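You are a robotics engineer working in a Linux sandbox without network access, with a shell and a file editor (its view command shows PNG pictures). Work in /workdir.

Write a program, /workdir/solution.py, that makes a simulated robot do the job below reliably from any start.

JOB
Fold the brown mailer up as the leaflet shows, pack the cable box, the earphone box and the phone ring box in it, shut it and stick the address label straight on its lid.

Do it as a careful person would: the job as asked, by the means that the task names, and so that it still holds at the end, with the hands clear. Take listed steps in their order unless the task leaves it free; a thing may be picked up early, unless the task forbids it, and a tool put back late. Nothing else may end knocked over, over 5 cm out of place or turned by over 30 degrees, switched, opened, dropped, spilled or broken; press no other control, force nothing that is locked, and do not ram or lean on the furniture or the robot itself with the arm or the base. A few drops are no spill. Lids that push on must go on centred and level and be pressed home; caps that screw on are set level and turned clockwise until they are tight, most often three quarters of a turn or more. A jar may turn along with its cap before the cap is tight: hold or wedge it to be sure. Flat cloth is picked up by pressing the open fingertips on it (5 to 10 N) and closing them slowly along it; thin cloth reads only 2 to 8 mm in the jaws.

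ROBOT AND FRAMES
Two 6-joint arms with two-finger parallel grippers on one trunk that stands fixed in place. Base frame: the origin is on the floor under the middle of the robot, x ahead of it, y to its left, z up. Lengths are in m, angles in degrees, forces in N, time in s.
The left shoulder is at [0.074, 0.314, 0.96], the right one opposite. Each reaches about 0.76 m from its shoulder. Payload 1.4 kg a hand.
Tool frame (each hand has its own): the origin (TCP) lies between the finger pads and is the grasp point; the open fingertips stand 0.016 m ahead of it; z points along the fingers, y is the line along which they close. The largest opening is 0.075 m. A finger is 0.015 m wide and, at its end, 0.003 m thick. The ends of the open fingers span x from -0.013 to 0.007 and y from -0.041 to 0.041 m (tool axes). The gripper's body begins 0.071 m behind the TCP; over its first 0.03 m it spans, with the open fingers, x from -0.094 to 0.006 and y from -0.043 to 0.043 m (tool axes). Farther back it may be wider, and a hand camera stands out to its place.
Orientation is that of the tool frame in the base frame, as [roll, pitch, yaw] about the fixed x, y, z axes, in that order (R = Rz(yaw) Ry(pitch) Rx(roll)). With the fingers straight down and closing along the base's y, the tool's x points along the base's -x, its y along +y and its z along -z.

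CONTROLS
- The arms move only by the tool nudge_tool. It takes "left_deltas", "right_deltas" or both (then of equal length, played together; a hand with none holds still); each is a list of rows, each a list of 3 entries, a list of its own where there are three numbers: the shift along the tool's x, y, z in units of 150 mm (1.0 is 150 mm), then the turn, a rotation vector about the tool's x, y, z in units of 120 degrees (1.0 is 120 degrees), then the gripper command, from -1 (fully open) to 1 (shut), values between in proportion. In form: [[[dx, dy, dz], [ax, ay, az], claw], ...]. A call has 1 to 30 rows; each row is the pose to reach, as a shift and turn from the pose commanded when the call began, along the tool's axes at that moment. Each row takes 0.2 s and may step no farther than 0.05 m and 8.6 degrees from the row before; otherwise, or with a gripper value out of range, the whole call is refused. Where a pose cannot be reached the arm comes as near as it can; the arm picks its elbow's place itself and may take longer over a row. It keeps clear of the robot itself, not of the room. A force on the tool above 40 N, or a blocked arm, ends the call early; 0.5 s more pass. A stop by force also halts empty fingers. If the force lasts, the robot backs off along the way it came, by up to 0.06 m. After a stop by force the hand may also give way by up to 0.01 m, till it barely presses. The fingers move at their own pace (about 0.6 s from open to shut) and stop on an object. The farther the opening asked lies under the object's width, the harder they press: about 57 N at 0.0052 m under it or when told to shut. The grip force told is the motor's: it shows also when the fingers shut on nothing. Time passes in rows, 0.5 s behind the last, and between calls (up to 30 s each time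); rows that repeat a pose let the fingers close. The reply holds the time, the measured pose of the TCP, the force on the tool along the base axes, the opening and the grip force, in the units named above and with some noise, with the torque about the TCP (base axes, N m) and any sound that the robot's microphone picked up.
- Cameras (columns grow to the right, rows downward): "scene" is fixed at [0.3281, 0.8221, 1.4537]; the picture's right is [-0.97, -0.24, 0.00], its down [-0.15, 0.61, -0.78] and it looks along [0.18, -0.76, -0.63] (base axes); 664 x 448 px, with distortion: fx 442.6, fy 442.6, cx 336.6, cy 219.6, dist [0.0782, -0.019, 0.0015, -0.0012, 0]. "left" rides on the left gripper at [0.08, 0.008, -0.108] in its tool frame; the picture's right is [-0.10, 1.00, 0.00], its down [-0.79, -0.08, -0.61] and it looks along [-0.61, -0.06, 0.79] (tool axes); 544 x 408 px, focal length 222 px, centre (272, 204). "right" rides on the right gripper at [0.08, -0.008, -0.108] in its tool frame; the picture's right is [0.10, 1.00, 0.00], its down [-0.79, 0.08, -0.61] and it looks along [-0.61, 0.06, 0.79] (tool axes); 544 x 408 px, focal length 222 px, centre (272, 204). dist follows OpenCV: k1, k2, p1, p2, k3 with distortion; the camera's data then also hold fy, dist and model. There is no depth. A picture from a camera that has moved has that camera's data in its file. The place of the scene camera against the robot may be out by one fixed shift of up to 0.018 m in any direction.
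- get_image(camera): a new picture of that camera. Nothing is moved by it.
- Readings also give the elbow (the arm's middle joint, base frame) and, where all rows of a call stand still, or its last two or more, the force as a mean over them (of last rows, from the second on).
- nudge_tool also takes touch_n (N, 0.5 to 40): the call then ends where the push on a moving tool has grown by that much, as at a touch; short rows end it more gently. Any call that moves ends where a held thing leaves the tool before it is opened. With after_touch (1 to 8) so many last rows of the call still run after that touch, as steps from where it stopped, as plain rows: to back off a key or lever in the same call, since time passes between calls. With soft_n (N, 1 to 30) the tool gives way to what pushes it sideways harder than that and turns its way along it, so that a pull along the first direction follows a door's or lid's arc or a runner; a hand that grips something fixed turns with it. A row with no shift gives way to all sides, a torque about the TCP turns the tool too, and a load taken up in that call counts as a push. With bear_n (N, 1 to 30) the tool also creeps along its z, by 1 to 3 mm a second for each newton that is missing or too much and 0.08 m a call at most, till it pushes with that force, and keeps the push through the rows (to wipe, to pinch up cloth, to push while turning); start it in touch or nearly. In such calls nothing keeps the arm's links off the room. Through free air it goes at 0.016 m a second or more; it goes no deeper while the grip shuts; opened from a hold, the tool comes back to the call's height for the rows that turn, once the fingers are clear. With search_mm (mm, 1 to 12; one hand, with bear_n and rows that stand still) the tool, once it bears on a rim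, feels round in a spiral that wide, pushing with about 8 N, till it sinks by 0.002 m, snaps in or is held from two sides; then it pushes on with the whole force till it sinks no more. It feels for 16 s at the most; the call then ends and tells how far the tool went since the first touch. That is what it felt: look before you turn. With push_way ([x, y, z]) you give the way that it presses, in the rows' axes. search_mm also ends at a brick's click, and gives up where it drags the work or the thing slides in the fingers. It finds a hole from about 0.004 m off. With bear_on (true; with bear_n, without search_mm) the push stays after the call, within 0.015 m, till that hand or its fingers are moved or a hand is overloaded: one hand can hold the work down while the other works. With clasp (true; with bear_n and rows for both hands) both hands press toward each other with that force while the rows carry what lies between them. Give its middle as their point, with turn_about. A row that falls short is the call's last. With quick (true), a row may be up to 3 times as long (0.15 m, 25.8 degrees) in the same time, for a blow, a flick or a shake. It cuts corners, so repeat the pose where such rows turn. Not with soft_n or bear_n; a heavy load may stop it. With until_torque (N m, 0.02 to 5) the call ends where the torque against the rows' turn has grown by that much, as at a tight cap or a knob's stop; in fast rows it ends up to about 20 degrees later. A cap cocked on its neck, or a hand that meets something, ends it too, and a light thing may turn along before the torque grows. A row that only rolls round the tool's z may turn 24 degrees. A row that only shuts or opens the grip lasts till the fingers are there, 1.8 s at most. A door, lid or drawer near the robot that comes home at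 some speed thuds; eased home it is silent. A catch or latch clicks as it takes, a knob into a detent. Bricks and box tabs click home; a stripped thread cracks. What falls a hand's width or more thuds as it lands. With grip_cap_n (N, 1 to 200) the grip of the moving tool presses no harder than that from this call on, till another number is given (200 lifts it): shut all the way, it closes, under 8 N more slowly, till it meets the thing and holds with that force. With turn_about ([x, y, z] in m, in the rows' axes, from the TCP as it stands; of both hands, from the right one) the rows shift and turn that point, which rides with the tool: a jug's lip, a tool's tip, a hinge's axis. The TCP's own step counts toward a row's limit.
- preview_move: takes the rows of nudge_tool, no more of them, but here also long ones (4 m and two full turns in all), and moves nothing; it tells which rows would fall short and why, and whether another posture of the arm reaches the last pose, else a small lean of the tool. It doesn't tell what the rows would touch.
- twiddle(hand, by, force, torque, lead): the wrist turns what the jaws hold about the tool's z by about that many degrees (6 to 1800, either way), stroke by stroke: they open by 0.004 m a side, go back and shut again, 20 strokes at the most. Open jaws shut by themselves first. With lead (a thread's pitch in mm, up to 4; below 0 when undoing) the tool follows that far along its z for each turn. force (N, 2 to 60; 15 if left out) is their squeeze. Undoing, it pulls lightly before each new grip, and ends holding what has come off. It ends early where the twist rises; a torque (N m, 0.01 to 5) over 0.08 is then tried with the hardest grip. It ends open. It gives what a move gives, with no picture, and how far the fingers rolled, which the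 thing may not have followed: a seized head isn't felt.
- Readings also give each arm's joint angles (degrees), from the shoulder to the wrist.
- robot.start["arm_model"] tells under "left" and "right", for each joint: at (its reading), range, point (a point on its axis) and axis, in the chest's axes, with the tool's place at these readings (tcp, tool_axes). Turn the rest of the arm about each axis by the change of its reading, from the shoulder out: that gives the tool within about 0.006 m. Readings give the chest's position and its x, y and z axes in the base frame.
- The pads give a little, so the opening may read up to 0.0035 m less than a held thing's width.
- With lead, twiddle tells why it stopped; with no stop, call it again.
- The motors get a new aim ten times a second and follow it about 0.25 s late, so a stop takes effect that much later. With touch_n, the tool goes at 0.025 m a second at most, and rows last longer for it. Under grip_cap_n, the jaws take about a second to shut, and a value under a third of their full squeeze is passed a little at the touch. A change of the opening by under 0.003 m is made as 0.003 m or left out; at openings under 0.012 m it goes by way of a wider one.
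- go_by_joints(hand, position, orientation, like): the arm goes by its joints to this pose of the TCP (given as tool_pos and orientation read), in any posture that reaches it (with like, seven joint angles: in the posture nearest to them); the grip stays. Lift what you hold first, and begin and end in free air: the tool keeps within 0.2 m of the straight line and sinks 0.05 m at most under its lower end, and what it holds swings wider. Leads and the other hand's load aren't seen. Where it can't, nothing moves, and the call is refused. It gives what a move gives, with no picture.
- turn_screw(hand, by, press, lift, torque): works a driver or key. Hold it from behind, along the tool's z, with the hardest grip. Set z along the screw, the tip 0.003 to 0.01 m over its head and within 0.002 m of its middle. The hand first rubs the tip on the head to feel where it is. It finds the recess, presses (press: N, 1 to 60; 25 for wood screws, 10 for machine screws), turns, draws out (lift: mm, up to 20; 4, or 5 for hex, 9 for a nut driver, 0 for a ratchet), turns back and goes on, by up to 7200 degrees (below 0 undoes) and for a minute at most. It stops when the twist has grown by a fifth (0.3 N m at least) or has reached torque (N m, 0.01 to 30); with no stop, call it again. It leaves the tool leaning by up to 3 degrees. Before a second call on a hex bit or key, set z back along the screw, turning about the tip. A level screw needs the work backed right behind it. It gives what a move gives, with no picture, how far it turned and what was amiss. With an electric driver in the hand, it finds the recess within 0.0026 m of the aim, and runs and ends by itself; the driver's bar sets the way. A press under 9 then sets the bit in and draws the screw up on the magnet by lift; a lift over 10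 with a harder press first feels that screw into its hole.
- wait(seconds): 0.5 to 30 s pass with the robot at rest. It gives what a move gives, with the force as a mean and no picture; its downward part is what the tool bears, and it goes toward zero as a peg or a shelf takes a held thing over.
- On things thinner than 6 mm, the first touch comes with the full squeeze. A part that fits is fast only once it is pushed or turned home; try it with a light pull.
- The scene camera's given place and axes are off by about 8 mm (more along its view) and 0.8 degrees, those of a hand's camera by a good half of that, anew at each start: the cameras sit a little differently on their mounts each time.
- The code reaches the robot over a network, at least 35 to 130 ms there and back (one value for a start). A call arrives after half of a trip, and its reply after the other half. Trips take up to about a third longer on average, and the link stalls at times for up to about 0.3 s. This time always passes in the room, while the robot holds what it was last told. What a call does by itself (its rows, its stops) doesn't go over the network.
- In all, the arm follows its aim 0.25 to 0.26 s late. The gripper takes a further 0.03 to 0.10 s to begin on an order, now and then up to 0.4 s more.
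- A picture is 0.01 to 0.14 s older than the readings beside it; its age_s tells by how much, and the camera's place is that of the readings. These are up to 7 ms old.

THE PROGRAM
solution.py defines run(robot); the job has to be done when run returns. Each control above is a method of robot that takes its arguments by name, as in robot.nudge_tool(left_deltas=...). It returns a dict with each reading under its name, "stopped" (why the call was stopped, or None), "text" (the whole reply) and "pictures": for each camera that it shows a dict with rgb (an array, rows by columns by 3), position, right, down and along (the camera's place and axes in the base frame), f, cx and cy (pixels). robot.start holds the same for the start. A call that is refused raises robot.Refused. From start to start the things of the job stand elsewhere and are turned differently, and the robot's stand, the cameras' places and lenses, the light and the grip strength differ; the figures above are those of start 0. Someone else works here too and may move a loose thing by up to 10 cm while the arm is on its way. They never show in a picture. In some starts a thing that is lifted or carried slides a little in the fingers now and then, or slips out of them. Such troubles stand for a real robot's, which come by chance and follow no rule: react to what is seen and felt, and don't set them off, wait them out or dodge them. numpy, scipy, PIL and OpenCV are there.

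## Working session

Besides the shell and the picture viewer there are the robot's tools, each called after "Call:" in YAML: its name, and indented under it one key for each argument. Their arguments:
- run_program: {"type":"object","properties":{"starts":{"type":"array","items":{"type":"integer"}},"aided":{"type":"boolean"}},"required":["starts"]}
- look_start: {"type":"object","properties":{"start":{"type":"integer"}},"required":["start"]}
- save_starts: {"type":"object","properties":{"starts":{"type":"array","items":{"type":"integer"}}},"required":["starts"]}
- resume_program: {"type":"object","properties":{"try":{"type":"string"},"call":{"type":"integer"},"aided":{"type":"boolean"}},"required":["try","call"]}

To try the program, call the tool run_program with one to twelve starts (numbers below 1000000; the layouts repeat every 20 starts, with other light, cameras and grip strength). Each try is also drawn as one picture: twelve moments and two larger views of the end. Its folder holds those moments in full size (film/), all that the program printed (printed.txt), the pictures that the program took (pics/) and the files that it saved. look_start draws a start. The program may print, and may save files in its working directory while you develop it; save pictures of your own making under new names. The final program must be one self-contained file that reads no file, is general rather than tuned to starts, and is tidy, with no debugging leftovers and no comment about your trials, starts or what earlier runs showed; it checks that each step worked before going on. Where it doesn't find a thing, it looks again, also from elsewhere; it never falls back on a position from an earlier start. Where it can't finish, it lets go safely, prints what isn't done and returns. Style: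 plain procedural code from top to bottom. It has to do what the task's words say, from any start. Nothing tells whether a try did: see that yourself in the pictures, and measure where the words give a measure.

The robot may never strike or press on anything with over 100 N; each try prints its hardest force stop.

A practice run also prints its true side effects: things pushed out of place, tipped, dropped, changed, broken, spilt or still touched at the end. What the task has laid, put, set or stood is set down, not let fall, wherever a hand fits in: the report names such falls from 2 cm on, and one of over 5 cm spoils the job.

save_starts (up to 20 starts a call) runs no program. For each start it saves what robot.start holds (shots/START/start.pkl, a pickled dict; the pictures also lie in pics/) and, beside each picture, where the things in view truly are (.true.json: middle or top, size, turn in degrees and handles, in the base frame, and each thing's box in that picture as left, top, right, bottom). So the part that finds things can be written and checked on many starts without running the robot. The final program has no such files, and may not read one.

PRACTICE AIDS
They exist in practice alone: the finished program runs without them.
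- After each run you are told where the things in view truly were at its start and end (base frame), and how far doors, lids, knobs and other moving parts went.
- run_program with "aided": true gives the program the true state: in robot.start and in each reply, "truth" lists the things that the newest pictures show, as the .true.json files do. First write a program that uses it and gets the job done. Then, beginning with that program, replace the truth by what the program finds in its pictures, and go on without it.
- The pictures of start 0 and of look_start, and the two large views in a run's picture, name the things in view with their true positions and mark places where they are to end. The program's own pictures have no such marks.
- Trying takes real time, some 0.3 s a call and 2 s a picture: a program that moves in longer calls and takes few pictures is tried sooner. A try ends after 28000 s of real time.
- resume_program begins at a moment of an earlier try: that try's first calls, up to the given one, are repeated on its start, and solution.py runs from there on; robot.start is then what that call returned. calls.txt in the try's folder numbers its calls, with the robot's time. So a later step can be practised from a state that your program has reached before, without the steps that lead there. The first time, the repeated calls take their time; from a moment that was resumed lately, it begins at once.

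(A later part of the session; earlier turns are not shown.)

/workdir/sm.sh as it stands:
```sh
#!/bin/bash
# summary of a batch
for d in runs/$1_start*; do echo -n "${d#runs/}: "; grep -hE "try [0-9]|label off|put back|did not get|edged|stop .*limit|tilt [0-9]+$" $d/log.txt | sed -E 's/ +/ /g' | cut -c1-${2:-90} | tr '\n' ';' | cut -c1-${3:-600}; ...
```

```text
truly, parts that move: brown mailer right outer wall turns from 90 (shut) to 0 (open) degrees: -0 at the start, -0 to 90.3 on the way, 89.5 at the end; brown mailer right front ear turns from 90 (shut) to 0 (open) degrees: -0 at the start, -0 to 171.2 on the way, 89.5 at the end; brown mailer right wall top turns from 90 (shut) to 0 (open) degrees: -0 at the start, -0.1 to 98.2 on the way, 88 at the end; brown mailer front wall turns from 90 (shut) to 0 (open) degrees: -0 at the start, -0 to 97.8 on the way, 89.3 at the end; brown mailer right back ear turns from 90 (shut) to 0 (open) degrees: 0 at the start, -77.7 to 172 on the way, 89.4 at the end; brown mailer right inner wall turns from 90 (shut) to 0 (open) degrees: -0 at the start, -0 to 110.2 on the way, 91.2 at the end; brown mailer back wall turns from 90 (shut) to 0 (open) degrees: -0 at the start, -0 to 162.3 on the way, 91.2 at the end; brown mailer right lid wing turns from 90 (shut) to 0 (open) degrees: 0 at the start, -7.1 to 172 on the way, 103.3 at the end
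real 2431 s, began 23:16:41

start 310: the program ran to its end; ended at 931 s after 1104 calls; force stops 0; side effects: none; picture: runs/112_start310/film.png
truly, at the start (base frame, m): brown mailer middle [0.42, -0.037, 0.751], turned -96.0 degrees; cable box middle [0.519, 0.364, 0.762], turned 41.0 degrees; brown mailer inside top [0.424, -0.037, 0.753], turned -96.0 degrees; earphone box middle [0.568, 0.303, 0.762], turned 33.0 degrees; phone ring box middle [0.616, 0.242, 0.762], turned 44.0 degrees; address label middle [0.511, -0.415, 0.825], turned -90.0 degrees; brown mailer right front ear middle [0.33, -0.135, 0.751], turned to -0.0 degrees (shut 90.0, open 0.0); brown mailer front wall middle [0.34, -0.028, 0.751], turned to 0.0 degrees (shut 90.0, open 0.0); brown mailer right outer wall middle [0.407, -0.153, 0.751], turned to -0.0 degrees (shut 90.0, open 0.0); brown mailer right wall top middle [0.404, -0.185, 0.751], turned to -0.0 degrees (shut 90.0, open 0.0); brown mailer right inner wall middle [0.4, -0.217, 0.751], turned to -0.0 degrees (shut 90.0, open 0.0); brown mailer right back ear middle [0.487, -0.152, 0.751], turned to 0.0 degrees (shut 90.0, open 0.0); brown mailer left front ear middle [0.353, 0.079, 0.751], turned to -0.0 degrees (shut 90.0, open 0.0); brown mailer back wall middle [0.5, -0.045, 0.751], turned to -0.0 degrees (shut 90.0, open 0.0); brown mailer left outer wall middle [0.433, 0.08, 0.751], turned to -0.0 degrees (shut 90.0, open 0.0); brown mailer left wall top middle [0.436, 0.112, 0.751], turned to -0.0 degrees (shut 90.0, open 0.0)
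truly, at the end (base frame, m): address label middle [0.402, 0.012, 0.809], turned -109.0 degrees; brown mailer left wall top middle [0.43, 0.108, 0.81], turned to 85.1 degrees (shut 90.0, open 0.0); brown mailer left outer wall middle [0.431, 0.111, 0.781], turned to 89.5 degrees (shut 90.0, open 0.0); brown mailer left inner wall middle [0.429, 0.104, 0.782], turned to 94.1 degrees (shut 90.0, open 0.0); brown mailer left lid wing middle [0.427, 0.095, 0.787], turned to 103.3 degrees (shut 90.0, open 0.0); brown mailer right wall top middle [0.378, -0.054, 0.809], turned to 91.0 degrees (shut 90.0, open 0.0); brown mailer right outer wall middle [0.377, -0.057, 0.781], turned to 89.5 degrees (shut 90.0, open 0.0); brown mailer front wall middle [0.355, 0.043, 0.78], turned to 89.3 degrees (shut 90.0, open 0.0); label feeder middle [0.555, -0.415, 0.787], turned -90.0 degrees; brown mailer right inner wall middle [0.379, -0.05, 0.781], turned to 88.3 degrees (shut 90.0, open 0.0); brown mailer lid middle [0.405, 0.027, 0.807], turned to 91.5 degrees (shut 90.0, open 0.0); picking tray middle [0.568, 0.303, 0.757], turned 38.0 degrees; right drawer of the table middle [0.498, -0.39, 0.655], slid to 0.0 (shut 0.0, open 0.31); brown mailer back wall middle [0.453, 0.011, 0.781], turned to 91.2 degrees (shut 90.0, open 0.0); left drawer of the table middle [0.498, 0.21, 0.655], slid to 0.0 (shut 0.0, open 0.31)
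truly, parts that move: brown mailer right front ear turns from 90 (shut) to 0 (open) degrees: -0 at the start, -1.4 to 172 on the way, 89.5 at the end; brown mailer front wall turns from 90 (shut) to 0 (open) degrees: 0 at the start, -1.1 to 97.2 on the way, 89.3 at the end; brown mailer right outer wall turns from 90 (shut) to 0 (open) degrees: -0 at the start, -0 to 90.8 on the way, 89.5 at the end; brown mailer right wall top turns from 90 (shut) to 0 (open) degrees: -0 at the start, -0 to 98.8 on the way, 91 at the end; brown mailer right inner wall turns from 90 (shut) to 0 (open) degrees: -0 at the start, -0 to 103.7 on the way, 88.3 at the end; brown mailer right back ear turns from 90 (shut) to 0 (open) degrees: 0 at the start, -77.4 to 172 on the way, 89.5 at the end; brown mailer left front ear turns from 90 (shut) to 0 (open) degrees: -0 at the start, -0 to 172 on the way, 89.4 at the end; brown mailer back wall turns from 90 (shut) to 0 (open) degrees: -0 at the start, -0 to 162.2 on the way, 91.2 at the end
real 2325 s, began 23:16:41

start 317: the program ran to its end; ended at 763 s after 788 calls; force stops 0; side effects: none; picture: runs/112_start317/film.png
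truly, at the start (base frame, m): brown mailer middle [0.415, 0.028, 0.751], turned -111.0 degrees; cable box middle [0.388, 0.335, 0.762], turned 126.0 degrees; brown mailer inside top [0.419, 0.027, 0.753], turned -111.0 degrees; earphone box middle [0.453, 0.378, 0.762], turned 118.0 degrees; phone ring box middle [0.519, 0.421, 0.762], turned 129.0 degrees; address label middle [0.461, -0.365, 0.825], turned -90.0 degrees; label feeder middle [0.505, -0.365, 0.787], turned -90.0 degrees; brown mailer right inner wall middle [0.35, -0.141, 0.751], turned to -0.0 degrees (shut 90.0, open 0.0); brown mailer right wall top middle [0.361, -0.112, 0.751], turned to -0.0 degrees (shut 90.0, open 0.0); picking tray middle [0.453, 0.378, 0.757], turned 123.0 degrees; brown mailer right outer wall middle [0.373, -0.081, 0.751], turned to -0.0 degrees (shut 90.0, open 0.0); brown mailer right back ear middle [0.45, -0.1, 0.751], turned to 0.0 degrees (shut 90.0, open 0.0); brown mailer right front ear middle [0.303, -0.044, 0.751], turned to -0.0 degrees (shut 90.0, open 0.0); brown mailer right lid wing middle [0.529, -0.121, 0.751], turned to 0.0 degrees (shut 90.0, open 0.0)
truly, at the end (base frame, m): cable box middle [0.378, 0.067, 0.761], turned -180.0 degrees; brown mailer inside top [0.378, 0.027, 0.753], turned -90.0 degrees; earphone box middle [0.402, 0.005, 0.761], turned 89.0 degrees; phone ring box middle [0.361, 0.005, 0.761], turned 89.0 degrees; address label middle [0.461, -0.365, 0.825], turned -90.0 degrees; brown mailer left lid wing middle [0.426, 0.125, 0.86], turned to -0.4 degrees (shut 90.0, open 0.0); brown mailer left wall top middle [0.375, 0.112, 0.81], turned to 85.4 degrees (shut 90.0, open 0.0); picking tray middle [0.453, 0.378, 0.757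], turned 123.0 degrees; label feeder middle [0.505, -0.365, 0.787], turned -90.0 degrees; brown mailer left outer wall middle [0.375, 0.116, 0.781], turned to 89.5 degrees (shut 90.0, open 0.0); brown mailer left inner wall middle [0.375, 0.108, 0.782], turned to 93.8 degrees (shut 90.0, open 0.0); brown mailer right lid wing middle [0.425, -0.071, 0.86], turned to -1.3 degrees (shut 90.0, open 0.0); brown mailer right wall top middle [0.374, -0.058, 0.81], turned to 88.3 degrees (shut 90.0, open 0.0); brown mailer tuck flap middle [0.425, 0.027, 0.935], turned to 0.9 degrees (shut 90.0, open 0.0); brown mailer right outer wall middle [0.374, -0.062, 0.781], turned to 89.5 degrees (shut 90.0, open 0.0); brown mailer right inner wall middle [0.374, -0.054, 0.782], turned to 91.0 degrees (shut 90.0, open 0.0)
truly, parts that move: brown mailer right inner wall turns from 90 (shut) to 0 (open) degrees: -0 at the start, -0 to 109.2 on the way, 91 at the end; brown mailer right wall top turns from 90 (shut) to 0 (open) degrees: -0 at the start, -0 to 98.6 on the way, 88.3 at the end; brown mailer right outer wall turns from 90 (shut) to 0 (open) degrees: -0 at the start, -0 to 90.3 on the way, 89.5 at the end; brown mailer right back ear turns from 90 (shut) to 0 (open) degrees: 0 at the start, -77.8 to 172 on the way, 89.4 at the end; brown mailer right front ear turns from 90 (shut) to 0 (open) degrees: -0 at the start, -1.4 to 122.6 on the way, 89.4 at the end; brown mailer right lid wing turns from 90 (shut) to 0 (open) degrees: 0 at the start, -6.7 to 0 on the way, -1.3 at the end; brown mailer left front ear turns from 90 (shut) to 0 (open) degrees: -0 at the start, -0 to 172 on the way, 89.4 at the end; brown mailer left inner wall turns from 90 (shut) to 0 (open) degrees: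 -0 at the start, -0 to 111 on the way, 93.8 at the end
TROUBLE 19 fold_flap did not work ['attempt']
real 1931 s, began 23:17:06

start 318: the program ran to its end; ended at 962 s after 1082 calls; force stops 0; side effects: none; picture: runs/112_start318/film.png
truly, at the start (base frame, m): brown mailer middle [0.229, -0.068, 0.751], turned -92.0 degrees; cable box middle [0.383, 0.415, 0.762], turned 9.0 degrees; brown mailer inside top [0.233, -0.068, 0.753], turned -92.0 degrees; earphone box middle [0.391, 0.338, 0.762], turned 1.0 degrees; phone ring box middle [0.399, 0.26, 0.762], turned 12.0 degrees; address label middle [0.361, -0.365, 0.825], turned -90.0 degrees; brown mailer back wall middle [0.309, -0.07, 0.751], turned to -0.0 degrees (shut 90.0, open 0.0); brown mailer right back ear middle [0.305, -0.177, 0.751], turned to 0.0 degrees (shut 90.0, open 0.0); brown mailer right outer wall middle [0.225, -0.185, 0.751], turned to -0.0 degrees (shut 90.0, open 0.0); brown mailer lid middle [0.388, -0.072, 0.751], turned to -0.0 degrees (shut 90.0, open 0.0); brown mailer left back ear middle [0.31, 0.038, 0.751], turned to 0.0 degrees (shut 90.0, open 0.0); brown mailer front wall middle [0.148, -0.065, 0.751], turned to -0.0 degrees (shut 90.0, open 0.0); brown mailer left outer wall middle [0.232, 0.05, 0.751], turned to -0.0 degrees (shut 90.0, open 0.0); picking tray middle [0.391, 0.338, 0.757], turned 6.0 degrees; brown mailer right wall top middle [0.225, -0.217, 0.751], turned to -0.0 degrees (shut 90.0, open 0.0); brown mailer left inner wall middle [0.233, 0.114, 0.751], turned to -0.0 degrees (shut 90.0, open 0.0)
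truly, at the end (base frame, m): address label middle [0.394, 0.04, 0.809], turned -94.0 degrees; label feeder middle [0.405, -0.365, 0.787], turned -90.0 degrees; picking tray middle [0.391, 0.338, 0.757], turned 6.0 degrees; brown mailer left wall top middle [0.402, 0.139, 0.81], turned to 89.0 degrees (shut 90.0, open 0.0); brown mailer left outer wall middle [0.402, 0.143, 0.781], turned to 89.5 degrees (shut 90.0, open 0.0); brown mailer left inner wall middle [0.401, 0.136, 0.781], turned to 90.3 degrees (shut 90.0, open 0.0); brown mailer left lid wing middle [0.402, 0.126, 0.787], turned to 103.3 degrees (shut 90.0, open 0.0); brown mailer right wall top middle [0.387, -0.03, 0.81], turned to 90.2 degrees (shut 90.0, open 0.0); brown mailer front wall middle [0.343, 0.059, 0.78], turned to 89.3 degrees (shut 90.0, open 0.0); brown mailer right outer wall middle [0.386, -0.034, 0.781], turned to 89.5 degrees (shut 90.0, open 0.0); brown mailer lid middle [0.395, 0.054, 0.807], turned to 91.5 degrees (shut 90.0, open 0.0); brown mailer right inner wall middle [0.387, -0.027, 0.781], turned to 89.1 degrees (shut 90.0, open 0.0); brown mailer back wall middle [0.445, 0.05, 0.781], turned to 91.2 degrees (shut 90.0, open 0.0)
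truly, parts that move: brown mailer back wall turns from 90 (shut) to 0 (open) degrees: -0 at the start, -0 to 161.8 on the way, 91.2 at the end; brown mailer right back ear turns from 90 (shut) to 0 (open) degrees: 0 at the start, -76.4 to 172 on the way, 89.4 at the end; brown mailer right outer wall turns from 90 (shut) to 0 (open) degrees: -0 at the start, -0 to 90.8 on the way, 89.5 at the end; brown mailer lid turns from 90 (shut) to 0 (open) degrees: -0 at the start, -1.9 to 91.5 on the way, 91.5 at the end; brown mailer left back ear turns from 90 (shut) to 0 (open) degrees: 0 at the start, -43.6 to 162.7 on the way, 89.4 at the end; brown mailer front wall turns from 90 (shut) to 0 (open) degrees: -0 at the start, -1.3 to 97.7 on the way, 89.3 at the end; brown mailer left outer wall turns from 90 (shut) to 0 (open) degrees: -0 at the start, -1.8 to 90.6 on the way, 89.5 at the end; brown mailer right wall top turns from 90 (shut) to 0 (open) degrees: -0 at the start, -0 to 98.9 on the way, 90.2 at the end
real 2604 s, began 23:16:19
```

```bash
cd /workdir && ./sm.sh 112 110 700; echo; sed -n '/== 23/,$p' runs/112_start305/log.txt | cut -c1-200; echo; sed -n '/== 11/,/== 12/p;/== 17/,$p' runs/112_start317/log.txt | cut -c1-200
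```

```text
112_start200:  peek 34 crease_side [ 407 -62 -101] z807 tilt 39; put back [ 376. 102. -112.] [ 405. 46.5 -101. ]; tilt 28; label off [-2. 3. -1. 0.] 96 0;
112_start207:  peek 32 crease_side [ 388 3 -101] z808 tilt 39; tilt 28; label off [ 0. 3. -1. 0.] 120 0;
112_start209:  peek 32 crease_side [ 402 -91 -100] z810 tilt 39; tilt 30; label off [3. 1. 0. 1.] 114 0;
112_start216:  peek 35 crease_side [ 403 -90 -102] z807 tilt 39; put back [ 396. 56. -104.] [ 405. 24.8 -104. ]; tilt 32; label off [ 1. 2. -3. 0.] 127 0;
112_start301:  peek 36 crease_side [ 399 -59 -101] z807 tilt 39; tilt 28; label off [-1. -1. -5. 0.] 91 2;
112_start304:  peek 34 crease_side [ 392 -66 -100] z809 tilt 39; edged right hand would fall short: row 2, 3, 4 (row 2: the arm would meet the robot's body; short by 0.007 m ; edged right hand would fall short: row 2, 3, 4 (row 2: the arm would meet the robot's body; short by 0.005 m ; tilt 30; label off [1. 2. 0. 0.] 119 0;
112_start305:  peek 32 crease_side [ 402 -74 -101] z807 tilt 39;shut_lid, try 1: the flap is not behind the front wall.; peek 85 snag [ 382 64 -113] z751 tilt 0; put back [ 380. 67. -113.] [ 405. 26.6 -104. ]; put back [ 381. 67. -113.] [ 405. 26.6 -104. ];stick_label, try 1: the label was not seen from close by.; peek 93 snag [ 381 65 -114] z751 tilt 0;stick_label, try 2: the label was not seen from close by.; peek 97 snag [ 381 65 -114] z751 tilt 0;stick_label, try 3: the label was not seen from close by.; peek 101 snag [ 381 65 -114] z751 tilt 0;
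112_start306:  peek 34 crease_side [ 395 25 -102] z807 tilt 39; tilt 26; label off [-2. -1. 3. 1.] 86 0;
112_start308:  peek 32 crease_side [ 404 51 -104] z807 tilt 39; tilt 24; label off [ 0. -1. -2. 0.] 114 0;
112_start310:  peek 34 crease_side [ 397 -68 -100] z807 tilt 39; put back [397. 58. -98.] [ 405. 28.8 -104. ]; tilt 32; label off [-2. 0. -3. -0.] 67 0;
112_start317:  peek 32 crease_side [ 394 -67 -100] z807 tilt 39;fold_flap, try 1: the mailer was not seen clearly.; peek 74 snag [374 27 -90] z751 tilt 0;fold_flap, try 2: the mailer was not seen clearly.; peek 77 snag [374 27 -90] z751 tilt 0;fold_flap, try 3: the mailer was not seen clearly.; peek 80 snag [374 27 -90] z751 tilt 0;
112_start318:  peek 34 crease_side [387 -52 -98] z807 tilt 39; tilt 30; label off [0. 2. 1. 1.] 123 0;

== 23 stick_label call 957 t 858
   put back [ 381.   67. -113.] [ 405.    26.6 -104. ]
  90 drag 114/0 [ 381   65 -114] e [ 29 -42  12] 
  91 label 91/9 [ 413 -405  -88   76] e [5 2 1] tilt 0 
  92 label 14/12 [ 407 -407  -88   76] e [-1  0  1] tilt 0 BAD
stick_label, try 1: the label was not seen from close by.
   snag ['stick_label:1028', 'take_label:1001', 'require:368']
   peek 93 snag [ 381   65 -114] z751 tilt 0
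   sync [-1.  0.  1.] [-0.  1.  2.]
  95 label 94/6 [ 413 -404  -88   76] e [5 3 1] tilt 0 
  96 label 14/12 [ 408 -407  -88   76] e [0 0 1] tilt 0 BAD
stick_label, try 2: the label was not seen from close by.
   snag ['stick_label:1028', 'take_label:1001', 'require:368']
   peek 97 snag [ 381   65 -114] z751 tilt 0
   sync [-1.  0.  0.] [-1. -1. -1.]
  99 label 78/22 [ 413 -404  -88   76] e [5 3 1] tilt 0 
  100 label 14/12 [ 408 -407  -88   76] e [0 0 1] tilt 0 BAD
stick_label, try 3: the label was not seen from close by.
   snag ['stick_label:1028', 'take_label:1001', 'require:368']
   peek 101 snag [ 381   65 -114] z751 tilt 0
TROUBLE 23 stick_label did not work ['attempt']
   sync [-0.  0.  0.] [-0. -0.  0.]
real 2316 s, began 23:16:18

== 11 fold_ears right call 397 t 424
  38 carry 106/3 [379 149 -90] e [5 1 0] 
   peek 40 fold_ear [388 152 -89] z752 tilt 1 rbe=172
  41 fold_ear 99/8 [386 152 -89] e [6 0 0] rbe=103(+1) 
   peek 43 fold_ear [385 157 -89] z752 tilt 0 rfe=122
  44 fold_ear 123/3 [383 155 -89] e [ 7 -1  0] rfe=74(+17) 
== 12 crease_side right call 514 t 520
== 17 pack phone ring box call 683 t 668
  64 phone ring box 45/0 [526 421 128   4] e [ 7  0 -1] tilt 0 
  65 phone ring box 22/1 [524 426 129   4] e [5 5 0] tilt 0 
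  67 held  13/1 [ 2.9 -2.7 -3.4]
  69 phone ring box 34/11 [366 -72 -91   4] e [ 3 -3 -1] tilt 0 BAD
== 18 ready_lid call 723 t 699
  71 carry 72/8 [374  27 -90] e [7 1 0] 
== 19 fold_flap call 749 t 718
  73 hold_lid 126/44 [374  27 -90] e [ 5 -1 -1] flap=1(-6) BAD
fold_flap, try 1: the mailer was not seen clearly.
   snag ['fold_flap:928', 'hold_lid:908', 'look:516', 'require:368']
   peek 74 snag [374  27 -90] z751 tilt 0
   sync [-1. -1.  2.] [-2. -1. -1.]
  76 hold_lid 130/42 [374  27 -90] e [ 6 -2  0] BAD
fold_flap, try 2: the mailer was not seen clearly.
   snag ['fold_flap:928', 'hold_lid:908', 'look:516', 'require:368']
   peek 77 snag [374  27 -90] z751 tilt 0
   sync [-0.  0.  3.] [-1. -1. -1.]
  79 hold_lid 101/50 [374  27 -90] e [ 6 -1  0] BAD
fold_flap, try 3: the mailer was not seen clearly.
   snag ['fold_flap:928', 'hold_lid:908', 'look:516', 'require:368']
   peek 80 snag [374  27 -90] z751 tilt 0
TROUBLE 19 fold_flap did not work ['attempt']
   sync [-0. -1.  1.] [-2. -0. -1.]
real 1931 s, began 23:17:06
```

```bash
cd /workdir && cat src/h_lid.py; sed -n '30,200p' src/d_look.py
```

```text
"## Lid"
def on_lid_edge(h,z=1.5,spot=152): return on('lid',61*SIDE[h],spot,z),hand(90*SIDE[h],65)
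def ready_lid():
    """Stand the box where its lid can be worked from both sides."""
    def hardest():
        aims=[('right',aim('right',(20,70,200),hand(90,45),60,fingertip(1,60)))]
        for h,s in SIDE.items():
            p,R=on_lid_edge(h); aims+=[(h,aim(h,p-90*R[:,2],R,50)),(h,aim(h,p,hand(90*s,72),60))]
        return aims
    shift_box(clear_place((385,400),range(30,80,10),(-90,-100,-80),{},hardest))
def hold_lid(h):
    if h in S.grips: return
    s=SIDE[h]; p,R=on_lid_edge(h); go(h,aim(h,(200*s,20,140),hand(60*s,40),50),aim(h,p-88*R[:,2],R)); look()
    p,R=on_lid_edge(h); go(h,aim(h,p,R),step=15); go(h,*[aim(h,p,R,0)]*3)
    require(1.2<opening(h)<6,'the lid is not between the fingers'); note_grip(h,'lid')
def swing(h,name,finger,tip,angle,end,push,most,stride,lean=0):
    """Fold a panel of the lid; the push follows how far the finger trails or slips, and the other hand pushes back."""
    parent,point,axis,_=PANELS[name]; hinge,axis=on(parent,*point),frames_at({})[parent][0]@axis
    o=OTHER[h]; hold,hold_axes=where(o); reached,slip=angle,0; origin,frame=work_frame()
    for _ in range(20):
        angle=min(angle+stride,max(reached+2*stride,angle),end); normal=frames_at({name:angle})[name][0][:,2]
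        outward=push*(lean+np.sin(np.radians(max(angle-reached-stride,0))))+.15*slip
        goal=finger(angle,push,drag=outward*np.cross(normal,axis)); p=(goal.pose[0]+goal.pose[1]@tip-origin)@frame; force=-.7*push*normal*[1,1,0]
        move({h:[goal],o:[aim(o,hold,hold_axes,force=force,moment=np.cross(p-hold,force))]},step=12)
        (now,axes),(other,other_axes)=where(h,tip),where(o)
        wanted,got=np.cross(axis,p-hinge),np.cross(axis,hold+hold_axes@other_axes.T@(now-other)-hinge)
        lag=np.arctan2(np.cross(got,wanted)@axis,wanted@got); reached=angle-np.degrees(lag); slip=np.linalg.norm(wanted)-np.linalg.norm(got)
        push=np.clip(push+(.6 if lag>0 else .1)*lag*np.linalg.norm(wanted)**3/(wanted@compliance(h,p,axes,tip)@wanted),0,most)
        if angle==end and reached>end-15: break
    return aim(o,hold,hold_axes)
def fold_flap():
    """Break the flap's crease with a short, hard stroke, and then swing the flap over."""
    h,R,tip='right',hand(90,45),fingertip(1,60); hold_lid('left')
    def finger(a,push,away=0,drag=0): return touch(h,'flap',(20,spot),{'flap':a},R,push,60,tip,away,drag)
    go(h,aim(h,(180,20,170),hand(60,30),60,tip),aim(h,(160,78,195),R,60,tip)); look()
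    for end,spot,push in[(42,246,10)]*int(S.fold['flap']<8)+[(102,244,5),(102,243,3)]:
        angle=S.fold['flap']
        if angle>55: break
        go(h,aim(h,(160,78,195),R,60,tip),finger(angle,0,16)); go(h,finger(angle+8,2),step=12); calm=swing(h,'flap',finger,tip,angle+8,end,push,16,17,.18); rest(5)
        p=where(h,tip)[0]; move({h:[aim(h,p+step,R,60,tip) for step in((0,0,0),(25,0,22),(80,0,36))],'left':[calm]},step=12)
        go(h,aim(h,(160,50,200),R,60,tip),step=25); look({'flap':.6*end})
    require(S.fold['flap']>42,'the flap does not stay folded')
def let_go(h):
    """Release whatever part of the mailer the hand holds."""
    if h not in S.grips or S.grips[h][0]=='front': return free_wall(h)
    del S.grips[h]; s,name=SIDE[h],h+' wing'; p,R=where(h); axes=frames_at({})['lid'][0]
    if S.fold[name]<120: go(h,*[aim(h,p,R,40)]*2,aim(h,p-88*R[:,2],R),step=20)
    else: go(h,*[aim(h,p,R,25)]*2,aim(h,p+axes@[15*s,4,10],R,60),aim(h,p+axes@[72*s,42,10],R),step=10); S.fold[name]=103
def fold_wing(h):
    """Swing a wing round and pinch it against the lid; the hand keeps that hold."""
    s,name=SIDE[h],h+' wing'; tip=fingertip(s,60)
    (hold_lid if S.fold[OTHER[h]+' wing']<40 or OTHER[h] in S.grips else take_wall)(OTHER[h]); let_go(h)
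    def R(a): return hand(90*s,np.interp(a,(40,120),(52,70)))
    def finger(a,push,away=0,drag=0): return touch(h,name,(112*s,158),{name:a},R(a),push,60,tip,away,drag)
    go(h,aim(h,(170*s,75,135),R(0),60,tip)); look(); angle=S.fold[name]
    go(h,finger(angle,0,12)); calm=swing(h,name,finger,tip,angle,135,3.5,10,23); p,axes=on_lid_edge(h,3,164 if h=='left' else 152)
    move({h:[aim(h,p-s*width/6*X,axes,width) for width in(45,30,30,18,18,0,0,0)],OTHER[h]:[calm]},step=10)
    require(3.2<opening(h)<8,'the %s is not pinched against the lid'%name); S.fold[name]=175; note_grip(h,'lid'); look()
def tuck_lid():
    """Bring the lid down with the wings inside the walls, and push the flap in behind the front wall."""
    h,o='left','right'; let_go(o); p,R=where(h); hinge=on('lid',0,109.3); angle=S.fold['lid']; pusher=hand(58,62)
    def lid(a,push=0):
        turn=rot(X,a-angle); q=hinge+turn@(p-hinge); force=-.8*push*Y
        moment=min(a/20,1)*250*X+np.cross(hinge-q,-5*Z)*X+np.cross(on('flap',0,240,fold={'lid':a,'flap':112})-q,force)
        return aim(h,q,turn@R,force=force-5*Z,moment=moment)
    def flap(a,bend,push,away=0): return touch(o,'flap',(0,np.interp(a,(52,67),(246,234))),{'lid':a,'flap':bend},pusher,push,away=away)
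    def margins(place):
        work_at(*place)
        return [slack(h,*goal.command) for goal in(lid(51),lid(67),lid(67,6.5))]
    start=S.place; goal=np.array(best([(max(405,start[0]),start[1],yaw) for yaw in range(-122,-80,3)],margins)); S.box_place=goal; path=[]
    for a in(5,15,25,35,44,51): work_at(*start+(goal-start)*a/51); path.append(lid(a))
    go(h,*path,step=10); S.fold['lid']=51; go(o,aim(o,(150,-80,140),hand(70,40),0),aim(o,(35,-85,125),pusher)); go(o,flap(51,S.fold['flap'],0,10),step=12)
    for a,bend,push in((51,75,2),(51,88,4.5),(51,100,5.5),(51,110,6),(52,120,6),(56,120,6),(60,120,6.5),(64,118,6.5),(67,115,6.5)):
        move({h:[lid(a,push)],o:[flap(a,bend,push)]},step=6)
    move({h:[lid(67)],o:[flap(67,100,0,14)]},step=6); go(o,aim(o,(20,-60,125),hand(65,55)),step=12); look({'lid':67,'flap':102},{'flap':64})
    require(S.fold['flap']>82,'the flap is not behind the front wall')
def shut_lid():
    h,o,R='right','left',hand(70,45)
    def lid(a,push,away=0,drag=0): return touch(h,'lid',(5,190),{'lid':a},R,push,away=away,drag=drag)
    if o in S.grips:
        tuck_lid(); go(h,lid(S.fold['lid'],0,20),lid(S.fold['lid'],3.5,drag=X),step=12)
        p,axes=where(o); p=p-8*frames_at({})['lid'][0][:,2]; del S.grips[o]; S.fold['left wing']=103
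        go(o,*[aim(o,p,axes,30)]*2,aim(o,p-25*axes[:,2],axes),aim(o,(-115,-5,98),rot(X,50)@hand(-90,55)),step=8); go(o,aim(o,(-170,-5,120),hand(-80,35)))
        look({'lid':72,'flap':100},{'lid':52,'flap':60})
    else: go(h,aim(h,(120,-20,170),R,0),lid(S.fold['lid'],0,20))
    require(S.fold['lid']>60 and S.fold['flap']>80,'the flap is not behind the front wall')
    for a,push in((74,4),(80,4.5),(86,5),(90,7),(90,12)): go(h,lid(max(a,S.fold['lid']),push),step=6)
    rest(3); go(h,lid(90,0),aim(h,where(h)[0]+[30,0,80],R),step=10); rest(5); look({'lid':90,'flap':90},{'lid':70},{'lid':52,'flap':60})
    require(is_shut(),'the lid does not stay shut')
"## Label"
LABEL=(56,78,1)
"# The fingers' place on the label, and the label's place on the lid."
LABEL_GRIP=np.array([6,-30,0])
LABEL_SPOT=np.array([15,2,61])
def flat_grip(tilt,roll=0):
    """Orientation of a hand that pinches a level sheet from the front right; a roll raises its camera."""
    z=rot(Z,130)@rot(Y,tilt)@X; x=unit(np.cross(Z,z))
    return np.array([x,np.cross(z,x),z]).T@rot(Z,roll)
def has_label(): return opening('right')>.04
def take_label():
    h,back='right',rot(Z,-50)@X; found=locate('label',h,find_label).x; p=LABEL_GRIP+77*Z
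    for _ in range(3):
        work_at(*found[:3]); go(h,aim(h,p+45*back+70*Z,hand(40,25),50,PAD),step=35)
        result=find_block(pictures(h,'scene'),label_mask,LABEL,74,around(found[0],108,9),around(found[1],108,9),around(-90,30,15),found)
        dbg(judge_thing('label',result))
        require(result.good,'the label was not seen from close by'); adopt(result); moved=np.linalg.norm(result.x-found)>12; found=result.x
        if not moved: break
    def margins(slant): return room(h,aim(h,p+34*back,flat_grip(*slant),50,PAD),50)[:2]+[42-slant[0]-slant[1]/2]
    work_at(*found[:3]); R=flat_grip(*best(itertools.product((22,26,30,34),(0,10,20)),margins))
    go(h,aim(h,p+38*back+10*Z,R,50,PAD),step=35); trim=settle(h,p+34*back,R,50,PAD)
    go(h,aim(h,p+trim,R,50,PAD),step=10); go(h,*[aim(h,p+trim,R,width,PAD) for width in(30,15,0,0)])
    way=[aim(h,p+up,R,0,PAD) for up in(0*Z,12*Z,(0,-15,35),(0,-30,80))]; go(h,way[1],step=4); go(h,*way[2:],step=12)
    require(has_label(),'the label is not between the fingers'); S.way_back[h]=way[::-1]
def lay_label():
    """Bring the label down on the lid, hold it there with the other hand and draw the fingers out."""
    h,o,finger='right','left',hand(-90,43); p=LABEL_SPOT+LABEL_GRIP; flat=flat_grip(0)
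    def margins(tilt): return [min(room(h,aim(h,p+step,rot(Z,-5)@flat_grip(tilt),0,PAD),14)[:2]) for step in((0,0,6),(0,0,55),(80,-5,70))]+[112-3*tilt]
    tilt=best(range(14,34,2),margins)
    move({h:[aim(h,p+step,flat_grip(tilt),0,PAD) for step in((110,0,110),(0,0,55))],o:[aim(o,(-110,10,130),finger,0)]}); look()
    require(has_label(),'the label slipped out'); middle,axes=held_block(h,pictures('scene'),label_mask,LABEL,PAD-LABEL_GRIP@flat,flat.T)
    "# From so far away, only a clear turn in the fingers can be told. A slanting label also turns as it falls flat."
    if angle_between(axes,flat.T)<5: axes=flat.T
    turn=rot(Z,-tilt**2/130)@(flat@axes).T; R,back=turn@flat_grip(tilt),turn@rot(Z,-50)@X; p=LABEL_SPOT+turn@flat@(PAD-middle)
    dbg(print('   tilt',tilt))
    for height in(30,21,14,8): trim=settle(h,p+height*Z-back*(height-8)/8,R,0,PAD)
    spot=LABEL_SPOT+[-12,20,0]; p=p+trim+14*Z; go(o,aim(o,spot+15*Z,finger),step=25); go(o,aim(o,spot,finger,force=-6*Z),step=4)
    S.way_back.clear(); S.labelled=True; go(h,*[aim(h,p,R,14,PAD)]*2); go(h,aim(h,p+32*back+3*Z,R,14,PAD),step=4)
    go(h,aim(h,p+32*back+[60,20,50],R,14,PAD),step=20); go(o,aim(o,spot+12*Z,finger),step=8)
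def stick_label():
    o,finger,home='left',hand(-90,43),S.place
    if not S.labelled:
        try:
            if not(S.way_back and has_label()): S.way_back.clear(); take_label()
        finally: work_at(*home)
        lay_label()
    for x,y in((15,25),(15,0),(-15,-5),(-15,-28),(15,-28)):
        spot=LABEL_SPOT+[x,y,0]; go(o,aim(o,spot+12*Z,finger,0),step=20); go(o,aim(o,spot,finger,force=-5*Z),aim(o,spot+12*Z,finger),step=6)
    park('right'); go(o,aim(o,(-60,0,140),finger),step=25); look(); origin,frame=work_frame(); wanted=np.r_[(origin+frame@LABEL_SPOT)[:2],S.place[2],59]
    result=fit_thing(pictures(*CAMERAS),label_mask,block_shape(*LABEL),standing,wanted,[5,5,5,1],(18,10,6))
    dbg(print('   label off',(result.x-wanted).round(),result.found,result.missed))
    require(result.good and(abs(result.x-wanted)<(15,15,8,5)).all(),'the label does not lie straight on the lid')
    require(is_shut(),'the lid does not stay shut'); park(*HANDS)
    def varied(result,name,angles):
        place,fold=result.x[:3],dict(zip(FOLDS,result.x[3:]))
        return likeliest([(place,fold)]+[(place,fold|{name:angle}) for angle in angles])
    result=likeliest([(S.place,fold) for fold in folds])
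    if lost or not result.good:
        x,y,yaw=S.place; guesses=[(search_mailer(views,fold,around(x,120,12),around(y,120,12),around(yaw,42,7)),fold) for fold in folds]
        result=likeliest([(S.place,folds[0])]+guesses,12,(24,14,8,5))
        for name in FOLDS:
            if name in S.worked and(lost or not result.good): result=varied(result,name,range(-45*(name[-3:]=='ear'),121,15))
        for name in('back','lid','front'):
            if not result.good: result=varied(result,name,result.x[3+FOLDS.index(name)]+np.array([-24,-12,12,24]))
    dbg(judge(result,views))
    require(result.good,'the mailer was not seen clearly')
    adopt(result); work_at(*result.x[:3]); S.fold=dict(zip(FOLDS,result.x[3:]))|{'roll':0,'up':0}|S.locked
    S.stirred,S.guesses={},[]
    if S.fold['rock']<8: S.fold['rock']=0
    for h in S.grips: note_grip(h,S.grips[h][0])
def locate(name,h,finder):
    """Look for a thing from one place after another."""
    for x,y,turn in((270,330,30),(300,360,-10),(330,220,-30),(350,440,30),(330,120,0)):
        go(h,in_base(h,(x,-y*SIDE[h],984),rot(Z,turn*SIDE[h])@DOWN),step=45); result=finder(pictures(h,'scene'))
        dbg(judge_thing(name,result))
        if result.good: return result
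    raise Trouble('the %s was not found'%name)
def find_blank(views): return fit_mailer(views,search_mailer(views,{},range(200,520,12),range(-170,180,12),around(-90,60,6)),{},(),12,(24,14,8,5))
def find_block(views,mask_of,size,foot,xs,ys,yaws,*known):
    """Search a part of the table for a block of one colour, and measure its x, y, yaw and height above the table."""
    length,width,height=size; top=foot+height
    guess=search(views,[(mask_of,patch(length,width,top),1),(mask_of,border(length+26,width+26,top),-.7)],xs,ys,yaws)
    guesses=[np.r_[guess+[0,0,turn],foot] for turn in(0,90) if turn==0 or np.ptp(yaws)>90]+list(known)
    return max((fit_thing(views,mask_of,block_shape(*size),standing,guess,[8,8,10,1.5],(22,14,10,6,4)) for guess in guesses),key=lambda result:result.evidence)
def held_block(h,views,mask_of,size,middle,axes):
    """Measure how a block sits in a hand now, from its middle and its axes in the tool frame as it was taken."""
    p,R=true_pose(h); poses=[camera_pose(view) for view in views]
    def moved(x): return middle+[x[0],0,x[1]],rot(Y,x[2])@axes
    def place(x):
        centre,turn=moved(x); turn=R@turn
        return turn[None],(p+R@centre-turn[:,2]*size[2]/2)[None],poses
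    result=fit(views,[mask_of(view) for view in views],block_shape(*size),place,np.zeros(3),np.diag([4.,3,5])**2,(24,14,8) if views[0].camera==h else(8,5,4))
    dbg(judge_held('',result))
    return moved(result.x*(result.found>=6))
def find_label(views): return find_block(views,label_mask,LABEL,74,range(280,620,9),range(-560,-180,9),around(-90,30,15))
def find_tray(views):
    guess=search(views,[(slate_mask,border(230,130,8),1),(slate_mask,border(285,185,8),-1)],range(220,660,14),range(130,560,14),range(0,180,10))
    return fit_thing(views,slate_mask,block_shape(250,150,14),standing,np.r_[guess,0],[12,12,8,.5],(18,10,6))
def leaning(x):
    """The frame of the leaflet at x, y and yaw."""
    return (rot(Z,x[2])@rot(X,60))[None],np.array([[x[0],x[1],TABLE_TOP]])
def find_leaflet(views):
    inside,beyond=[(border(420+grow,297+grow,0,8)+148*Y)@rot(X,60).T for grow in(-30,40)]
    guess=search(views,[(paper_mask,inside,1),(paper_mask,beyond,-1)],range(480,820,14),range(-260,260,14),around(-90,18,6))
    result=fit_thing(views,paper_mask,solid([[(-210,0),(210,0),(210,297),(-210,297)]],2,20),leaning,guess,[15,15,5],(18,10,6))
    result.good=result.found>max(25,1.5*result.missed)
    return result
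```

```bash
cd /workdir && cat k2.py; sed -n 60,160p src/b_see.py; python3 k2.py 112:317:73 112:317:79
```

```text
from dv import *
I=[]
for a in sys.argv[1:]:
    r,k,i=map(int,a.split(':')); s=shots(r,k)[i]; print(s['args']); v=replay(s)
    views=load(s); replay(s); res=fit_mailer(views,S.place,S.fold,(),1,(5,)); I+=overlay(views,.9)
save(I)
def moved_planes(planes,R,t):
    normals=planes[...,:3]@R.transpose(0,2,1)
    return np.concatenate([normals,planes[...,3:]+normals@t[...,None]],2)
def block_planes(shape,pad):
    centres,axes,halves=shape
    return moved_planes(np.concatenate([np.tile(np.r_[np.eye(3),-np.eye(3)],(len(halves),1,1)),np.tile(halves+pad,2)[...,None]],2),axes,centres)
def arm_planes(view):
    """The faces of the robot's parts, which hide what lies behind them."""
    out=[block_planes(TRUNK,0)]
    for h in HANDS:
        p,R=arm(h,view.q[h]+S.errors[h])[:2]; w=view.width[h]/2; own=h==view.camera; pad=1.5 if own else 6
        fingers=np.array([[(1,0,0,6.5+pad),(0,0,1,16+pad),(0,-k,0,pad-w),(0,k,.25,w+7+pad),(-.75,0,.66,12.5+pad),(0,0,-1,72)] for k in(1,-1)])
        out+=[block_planes(some(arm_blocks(h,p,R,75),[3] if own else slice(3,None)),pad),moved_planes(fingers,np.array([R,R]),np.array([p,p]))]
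    return np.concatenate(out)
def first_hit(eye,points,planes,shrink=0):
    """Where the rays from the eye through the points first meet a body, in parts of the way to each point."""
    flat=planes.reshape(-1,4).astype(np.float32); rate=(points-eye).astype(np.float32)@flat[:,:3].T+np.float32(1e-9)
    t=((flat[:,3]-shrink-flat[:,:3]@eye).astype(np.float32)/rate).reshape(len(points),*planes.shape[:2]); leaving=(rate>0).reshape(t.shape)
    enter,leave=np.where(leaving,0,t).max(2),np.where(leaving,t,np.inf).min(2)
    return np.where(enter<leave,enter,np.inf).min(1)
def edge_clues(view,pose,planes,ends,mask,reach,inner):
    """For each piece of edge in view: its number, its normal in the picture, and likely edges along that normal."""
    eye,middle=pose[0],ends.mean(1); pixels=project(view.picture,pose,ends); centre=pixels.mean(1); depth=(middle-eye)@pose[1][:,2]
    along=pixels[:,1]-pixels[:,0]; normal=unit(along)[:,::-1]*[1,-1]; size=np.array(mask.shape[::-1])
    seen=np.flatnonzero((depth>40)&(centre>3).all(1)&(centre<size-4).all(1)&(np.linalg.norm(along,axis=1)>1.5))
    seen=seen[first_hit(eye,middle[seen],planes,.3)>1-1/depth[seen]]
    pixel=normal[seen]@pose[1][:,:2].T*(depth[seen]/view.picture['f'])[:,None]; arms=arm_planes(view)
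    def covered(bodies,offsets,limit): return np.array([first_hit(eye,middle[seen]+k*pixel,bodies)<limit for k in offsets])
    left2,left,right,right2=covered(planes,(-2.5,-.3,.3,2.5),9)
    outline=(left&left2&~right&~right2)|(right&right2&~left&~left2)
    keep=(outline|(inner&left&right&left2&right2))&~covered(arms,(-2,2),np.where(outline,1.3,1)).any(0)
    seen,outline=seen[keep],outline[keep]; normal=normal[seen]*np.where(left[keep],1,-1)[:,None]
    t=np.arange(-reach-4,reach+4.1,.5); line=centre[seen,None,None]+t[:,None,None]*normal[:,None,None]+np.linspace(-.4,.4,5)[:,None]*along[seen,None,None]
    inside,light=sample(mask,line).mean(2),sample(view.light,line).mean(2)
    step=-gaussian_filter1d(inside,2.6,order=1)*3.6*np.clip(np.roll(inside,5,1)+.5,0,1)*np.clip(.5-np.roll(inside,-5,1),0,1)
    shade=np.hypot(gaussian_filter1d(light,1.8,order=1)*25,np.maximum(gaussian_filter1d(light,4)-gaussian_filter1d(light,1.5),0)*25)
    shade=.5*np.tanh(shade)*np.clip(np.minimum(np.roll(inside,6,1),np.roll(inside,-6,1))+.3,0,1)
    strength=np.where(outline[:,None],step,shade); before,peak,after=strength[:,7:-9],strength[:,8:-8],strength[:,9:-7]
    order=np.argsort(np.where((peak>before)&(peak>=after),-peak,0),1)[:,:5]
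    offsets=np.take_along_axis(t[8:-8]+.5*peak_offset(before,peak,after),order,1)
    weights=np.take_along_axis(np.where((peak>before)&(peak>=after),np.clip(peak,0,1)**2,0),order,1)
    known=abs(inside[:,abs(t)<5]).mean(1)>.5
    return SimpleNamespace(seen=seen,normal=normal,offsets=offsets,weights=weights,outline=outline&known,noise=np.hypot(.8,view.picture['f']/depth[seen]),centre=centre[seen])
def fit(views,masks,shape,place,start,covariance,reaches,inner=False):
    """Adjust a shape's parameters, and any camera errors behind them, until its edges lie on those of the pictures.

    place(x) gives the bodies' frames and the views' camera poses. The result also counts the pieces of outline
    that were found and missed, and weighs the evidence of all edges.
    """
    x,prior=start.copy(),np.linalg.inv(covariance); free=np.flatnonzero(np.diag(covariance)>1e-5)
    def edges(R,t): return shape.pieces@R[shape.owners].transpose(0,2,1)+t[shape.owners,None]
    for reach in reaches:
        R,t,poses=place(x); ends,planes=edges(R,t),moved_planes(shape.planes,R,t)
        clues=[edge_clues(view,pose,planes,ends,mask,reach,inner and reach<12) for view,pose,mask in zip(views,poses,masks)]
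        def across(x):
            R,t,poses=place(x); middles=edges(R,t).mean(1)
            return np.concatenate([(project(view.picture,pose,middles[c.seen])*c.normal).sum(1) for view,pose,c in zip(views,poses,clues)])
        here=across(x); slopes=np.zeros((len(here),len(x)))
        for k in free: slopes[:,k]=(across(x+.05*np.eye(len(x))[k])-here)/.05
        offsets,weights,outline,noise=[np.concatenate([getattr(c,name) for c in clues]) for name in('offsets','weights','outline','noise')]
        spread=np.minimum(((slopes@covariance)*slopes).sum(1),(reach/2)**2); change=np.zeros(len(x))
        for cooling in .55**np.arange(9):
            variance=noise**2+cooling*spread; likely=weights*np.exp(-.5*(offsets-(slopes@change)[:,None])**2/variance[:,None])
            share=likely/(likely.sum(1,keepdims=True)+.03); trust=.5/variance
            information=slopes.T@(slopes*(trust*share.sum(1))[:,None])+prior
            change=np.linalg.solve(information,slopes.T@(trust*(share*offsets).sum(1))+prior@(start-x))
        x=x+change
    found=share.sum(1)>.5
    dbg(setattr(S,'clues',(clues,found,slopes@change)))
    evidence=(np.log((likely.sum(1)+.03)/.1)*np.where(outline,1,.5)).sum()-(x-start)@prior@(x-start)
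    evidence+=.15*sum(covered_area(view,pose,planes,mask) for view,pose,mask in zip(views,poses,masks))
    return SimpleNamespace(x=x,covariance=np.linalg.inv(information),found=(outline&found).sum(),missed=(outline&~found).sum(),evidence=evidence)
CAMERAS=('left','right','scene')
"# How far each camera error may stray between two looks; the joints have some play."
PLAY=np.diag(np.r_[[.25]*12,[.3]*3,[.02]*3]**2)
def fit_thing(views,mask_of,shape,frames,start,doubt,reaches=(14,8,5),inner=False):
    """Fit a thing's parameters together with the cameras' errors; frames(parameters) places its bodies."""
    n=len(start); covariance=np.zeros((n+18,n+18)); covariance[:n,:n]=np.diag(np.square(doubt)); covariance[n:,n:]=S.doubt+PLAY
    def errors(x): return dict(zip(CAMERAS,x[n:].reshape(3,6)))
    def place(x): return *frames(x[:n]),[camera_pose(view,errors(x)) for view in views]
    result=fit(views,[mask_of(view) for view in views],shape,place,np.r_[start,S.usual],covariance,reaches,inner)
    result.errors,result.doubt,result.x=errors(result.x),result.covariance[n:,n:],result.x[:n]
    result.good=result.found>=6 and result.missed<.3*result.found
    return result
def adopt(result):
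    """Work with the camera errors of this fit from now on, and let them correct the usual ones."""
    S.errors=result.errors; gain=S.doubt@np.linalg.inv(S.doubt+PLAY)
    S.usual=S.usual+gain@(np.concatenate([S.errors[c] for c in CAMERAS])-S.usual)
    S.doubt=S.doubt-gain@(S.doubt+PLAY-result.doubt)@gain.T+.03*PLAY
def coarse_rays(view,pose):
    """Points on the rays through every eighth pixel, row by row."""
    picture=view.picture; v,u=np.mgrid[4:view.light.shape[0]:8,4:view.light.shape[1]:8]
    return pose[0]+np.c_[(u.ravel()-picture['cx'])/picture['f'],(v.ravel()-picture['cy'])/picture['f'],np.ones(u.size)]@pose[1].T
def covered_area(view,pose,planes,mask):
    """How much of the mask the bodies explain; what they cover outside it counts against them."""
    rays=coarse_rays(view,pose); hit=first_hit(pose[0],rays,planes); covered=np.isfinite(hit)
    return mask[4::8,4::8].ravel()[covered]@np.isinf(first_hit(pose[0],rays[covered],arm_planes(view)))
def unhidden(view,mask):
    """The mask, with 0 wherever an arm is in the way."""
    pose=camera_pose(view); free=np.isinf(first_hit(pose[0],coarse_rays(view,pose),arm_planes(view))).reshape(mask[4::8,4::8].shape)
    return np.pad(mask*cv2.resize(free*1.,mask.shape[::-1]),1)
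{'expected': {}, 'others': ()}
  -1 hold_lid 126/44 [374  27 -90] e [ 5 -1 -1] front=90(+3) back=90(-0) flap=1(-6) lo=90(-1) lt=85(-2) li=94(+2) rt=88(-6) BAD
the mailer was not seen clearly
  -1 hold_lid 126/44 [374  27 -90] e [ 5 -1 -1] BAD
the mailer was not seen clearly
{'expected': {}, 'others': ()}
  -1 hold_lid 101/50 [374  27 -90] e [ 6 -1  0] BAD
the mailer was not seen clearly
  -1 hold_lid 101/50 [374  27 -90] e [ 6 -1  0] BAD
the mailer was not seen clearly
```

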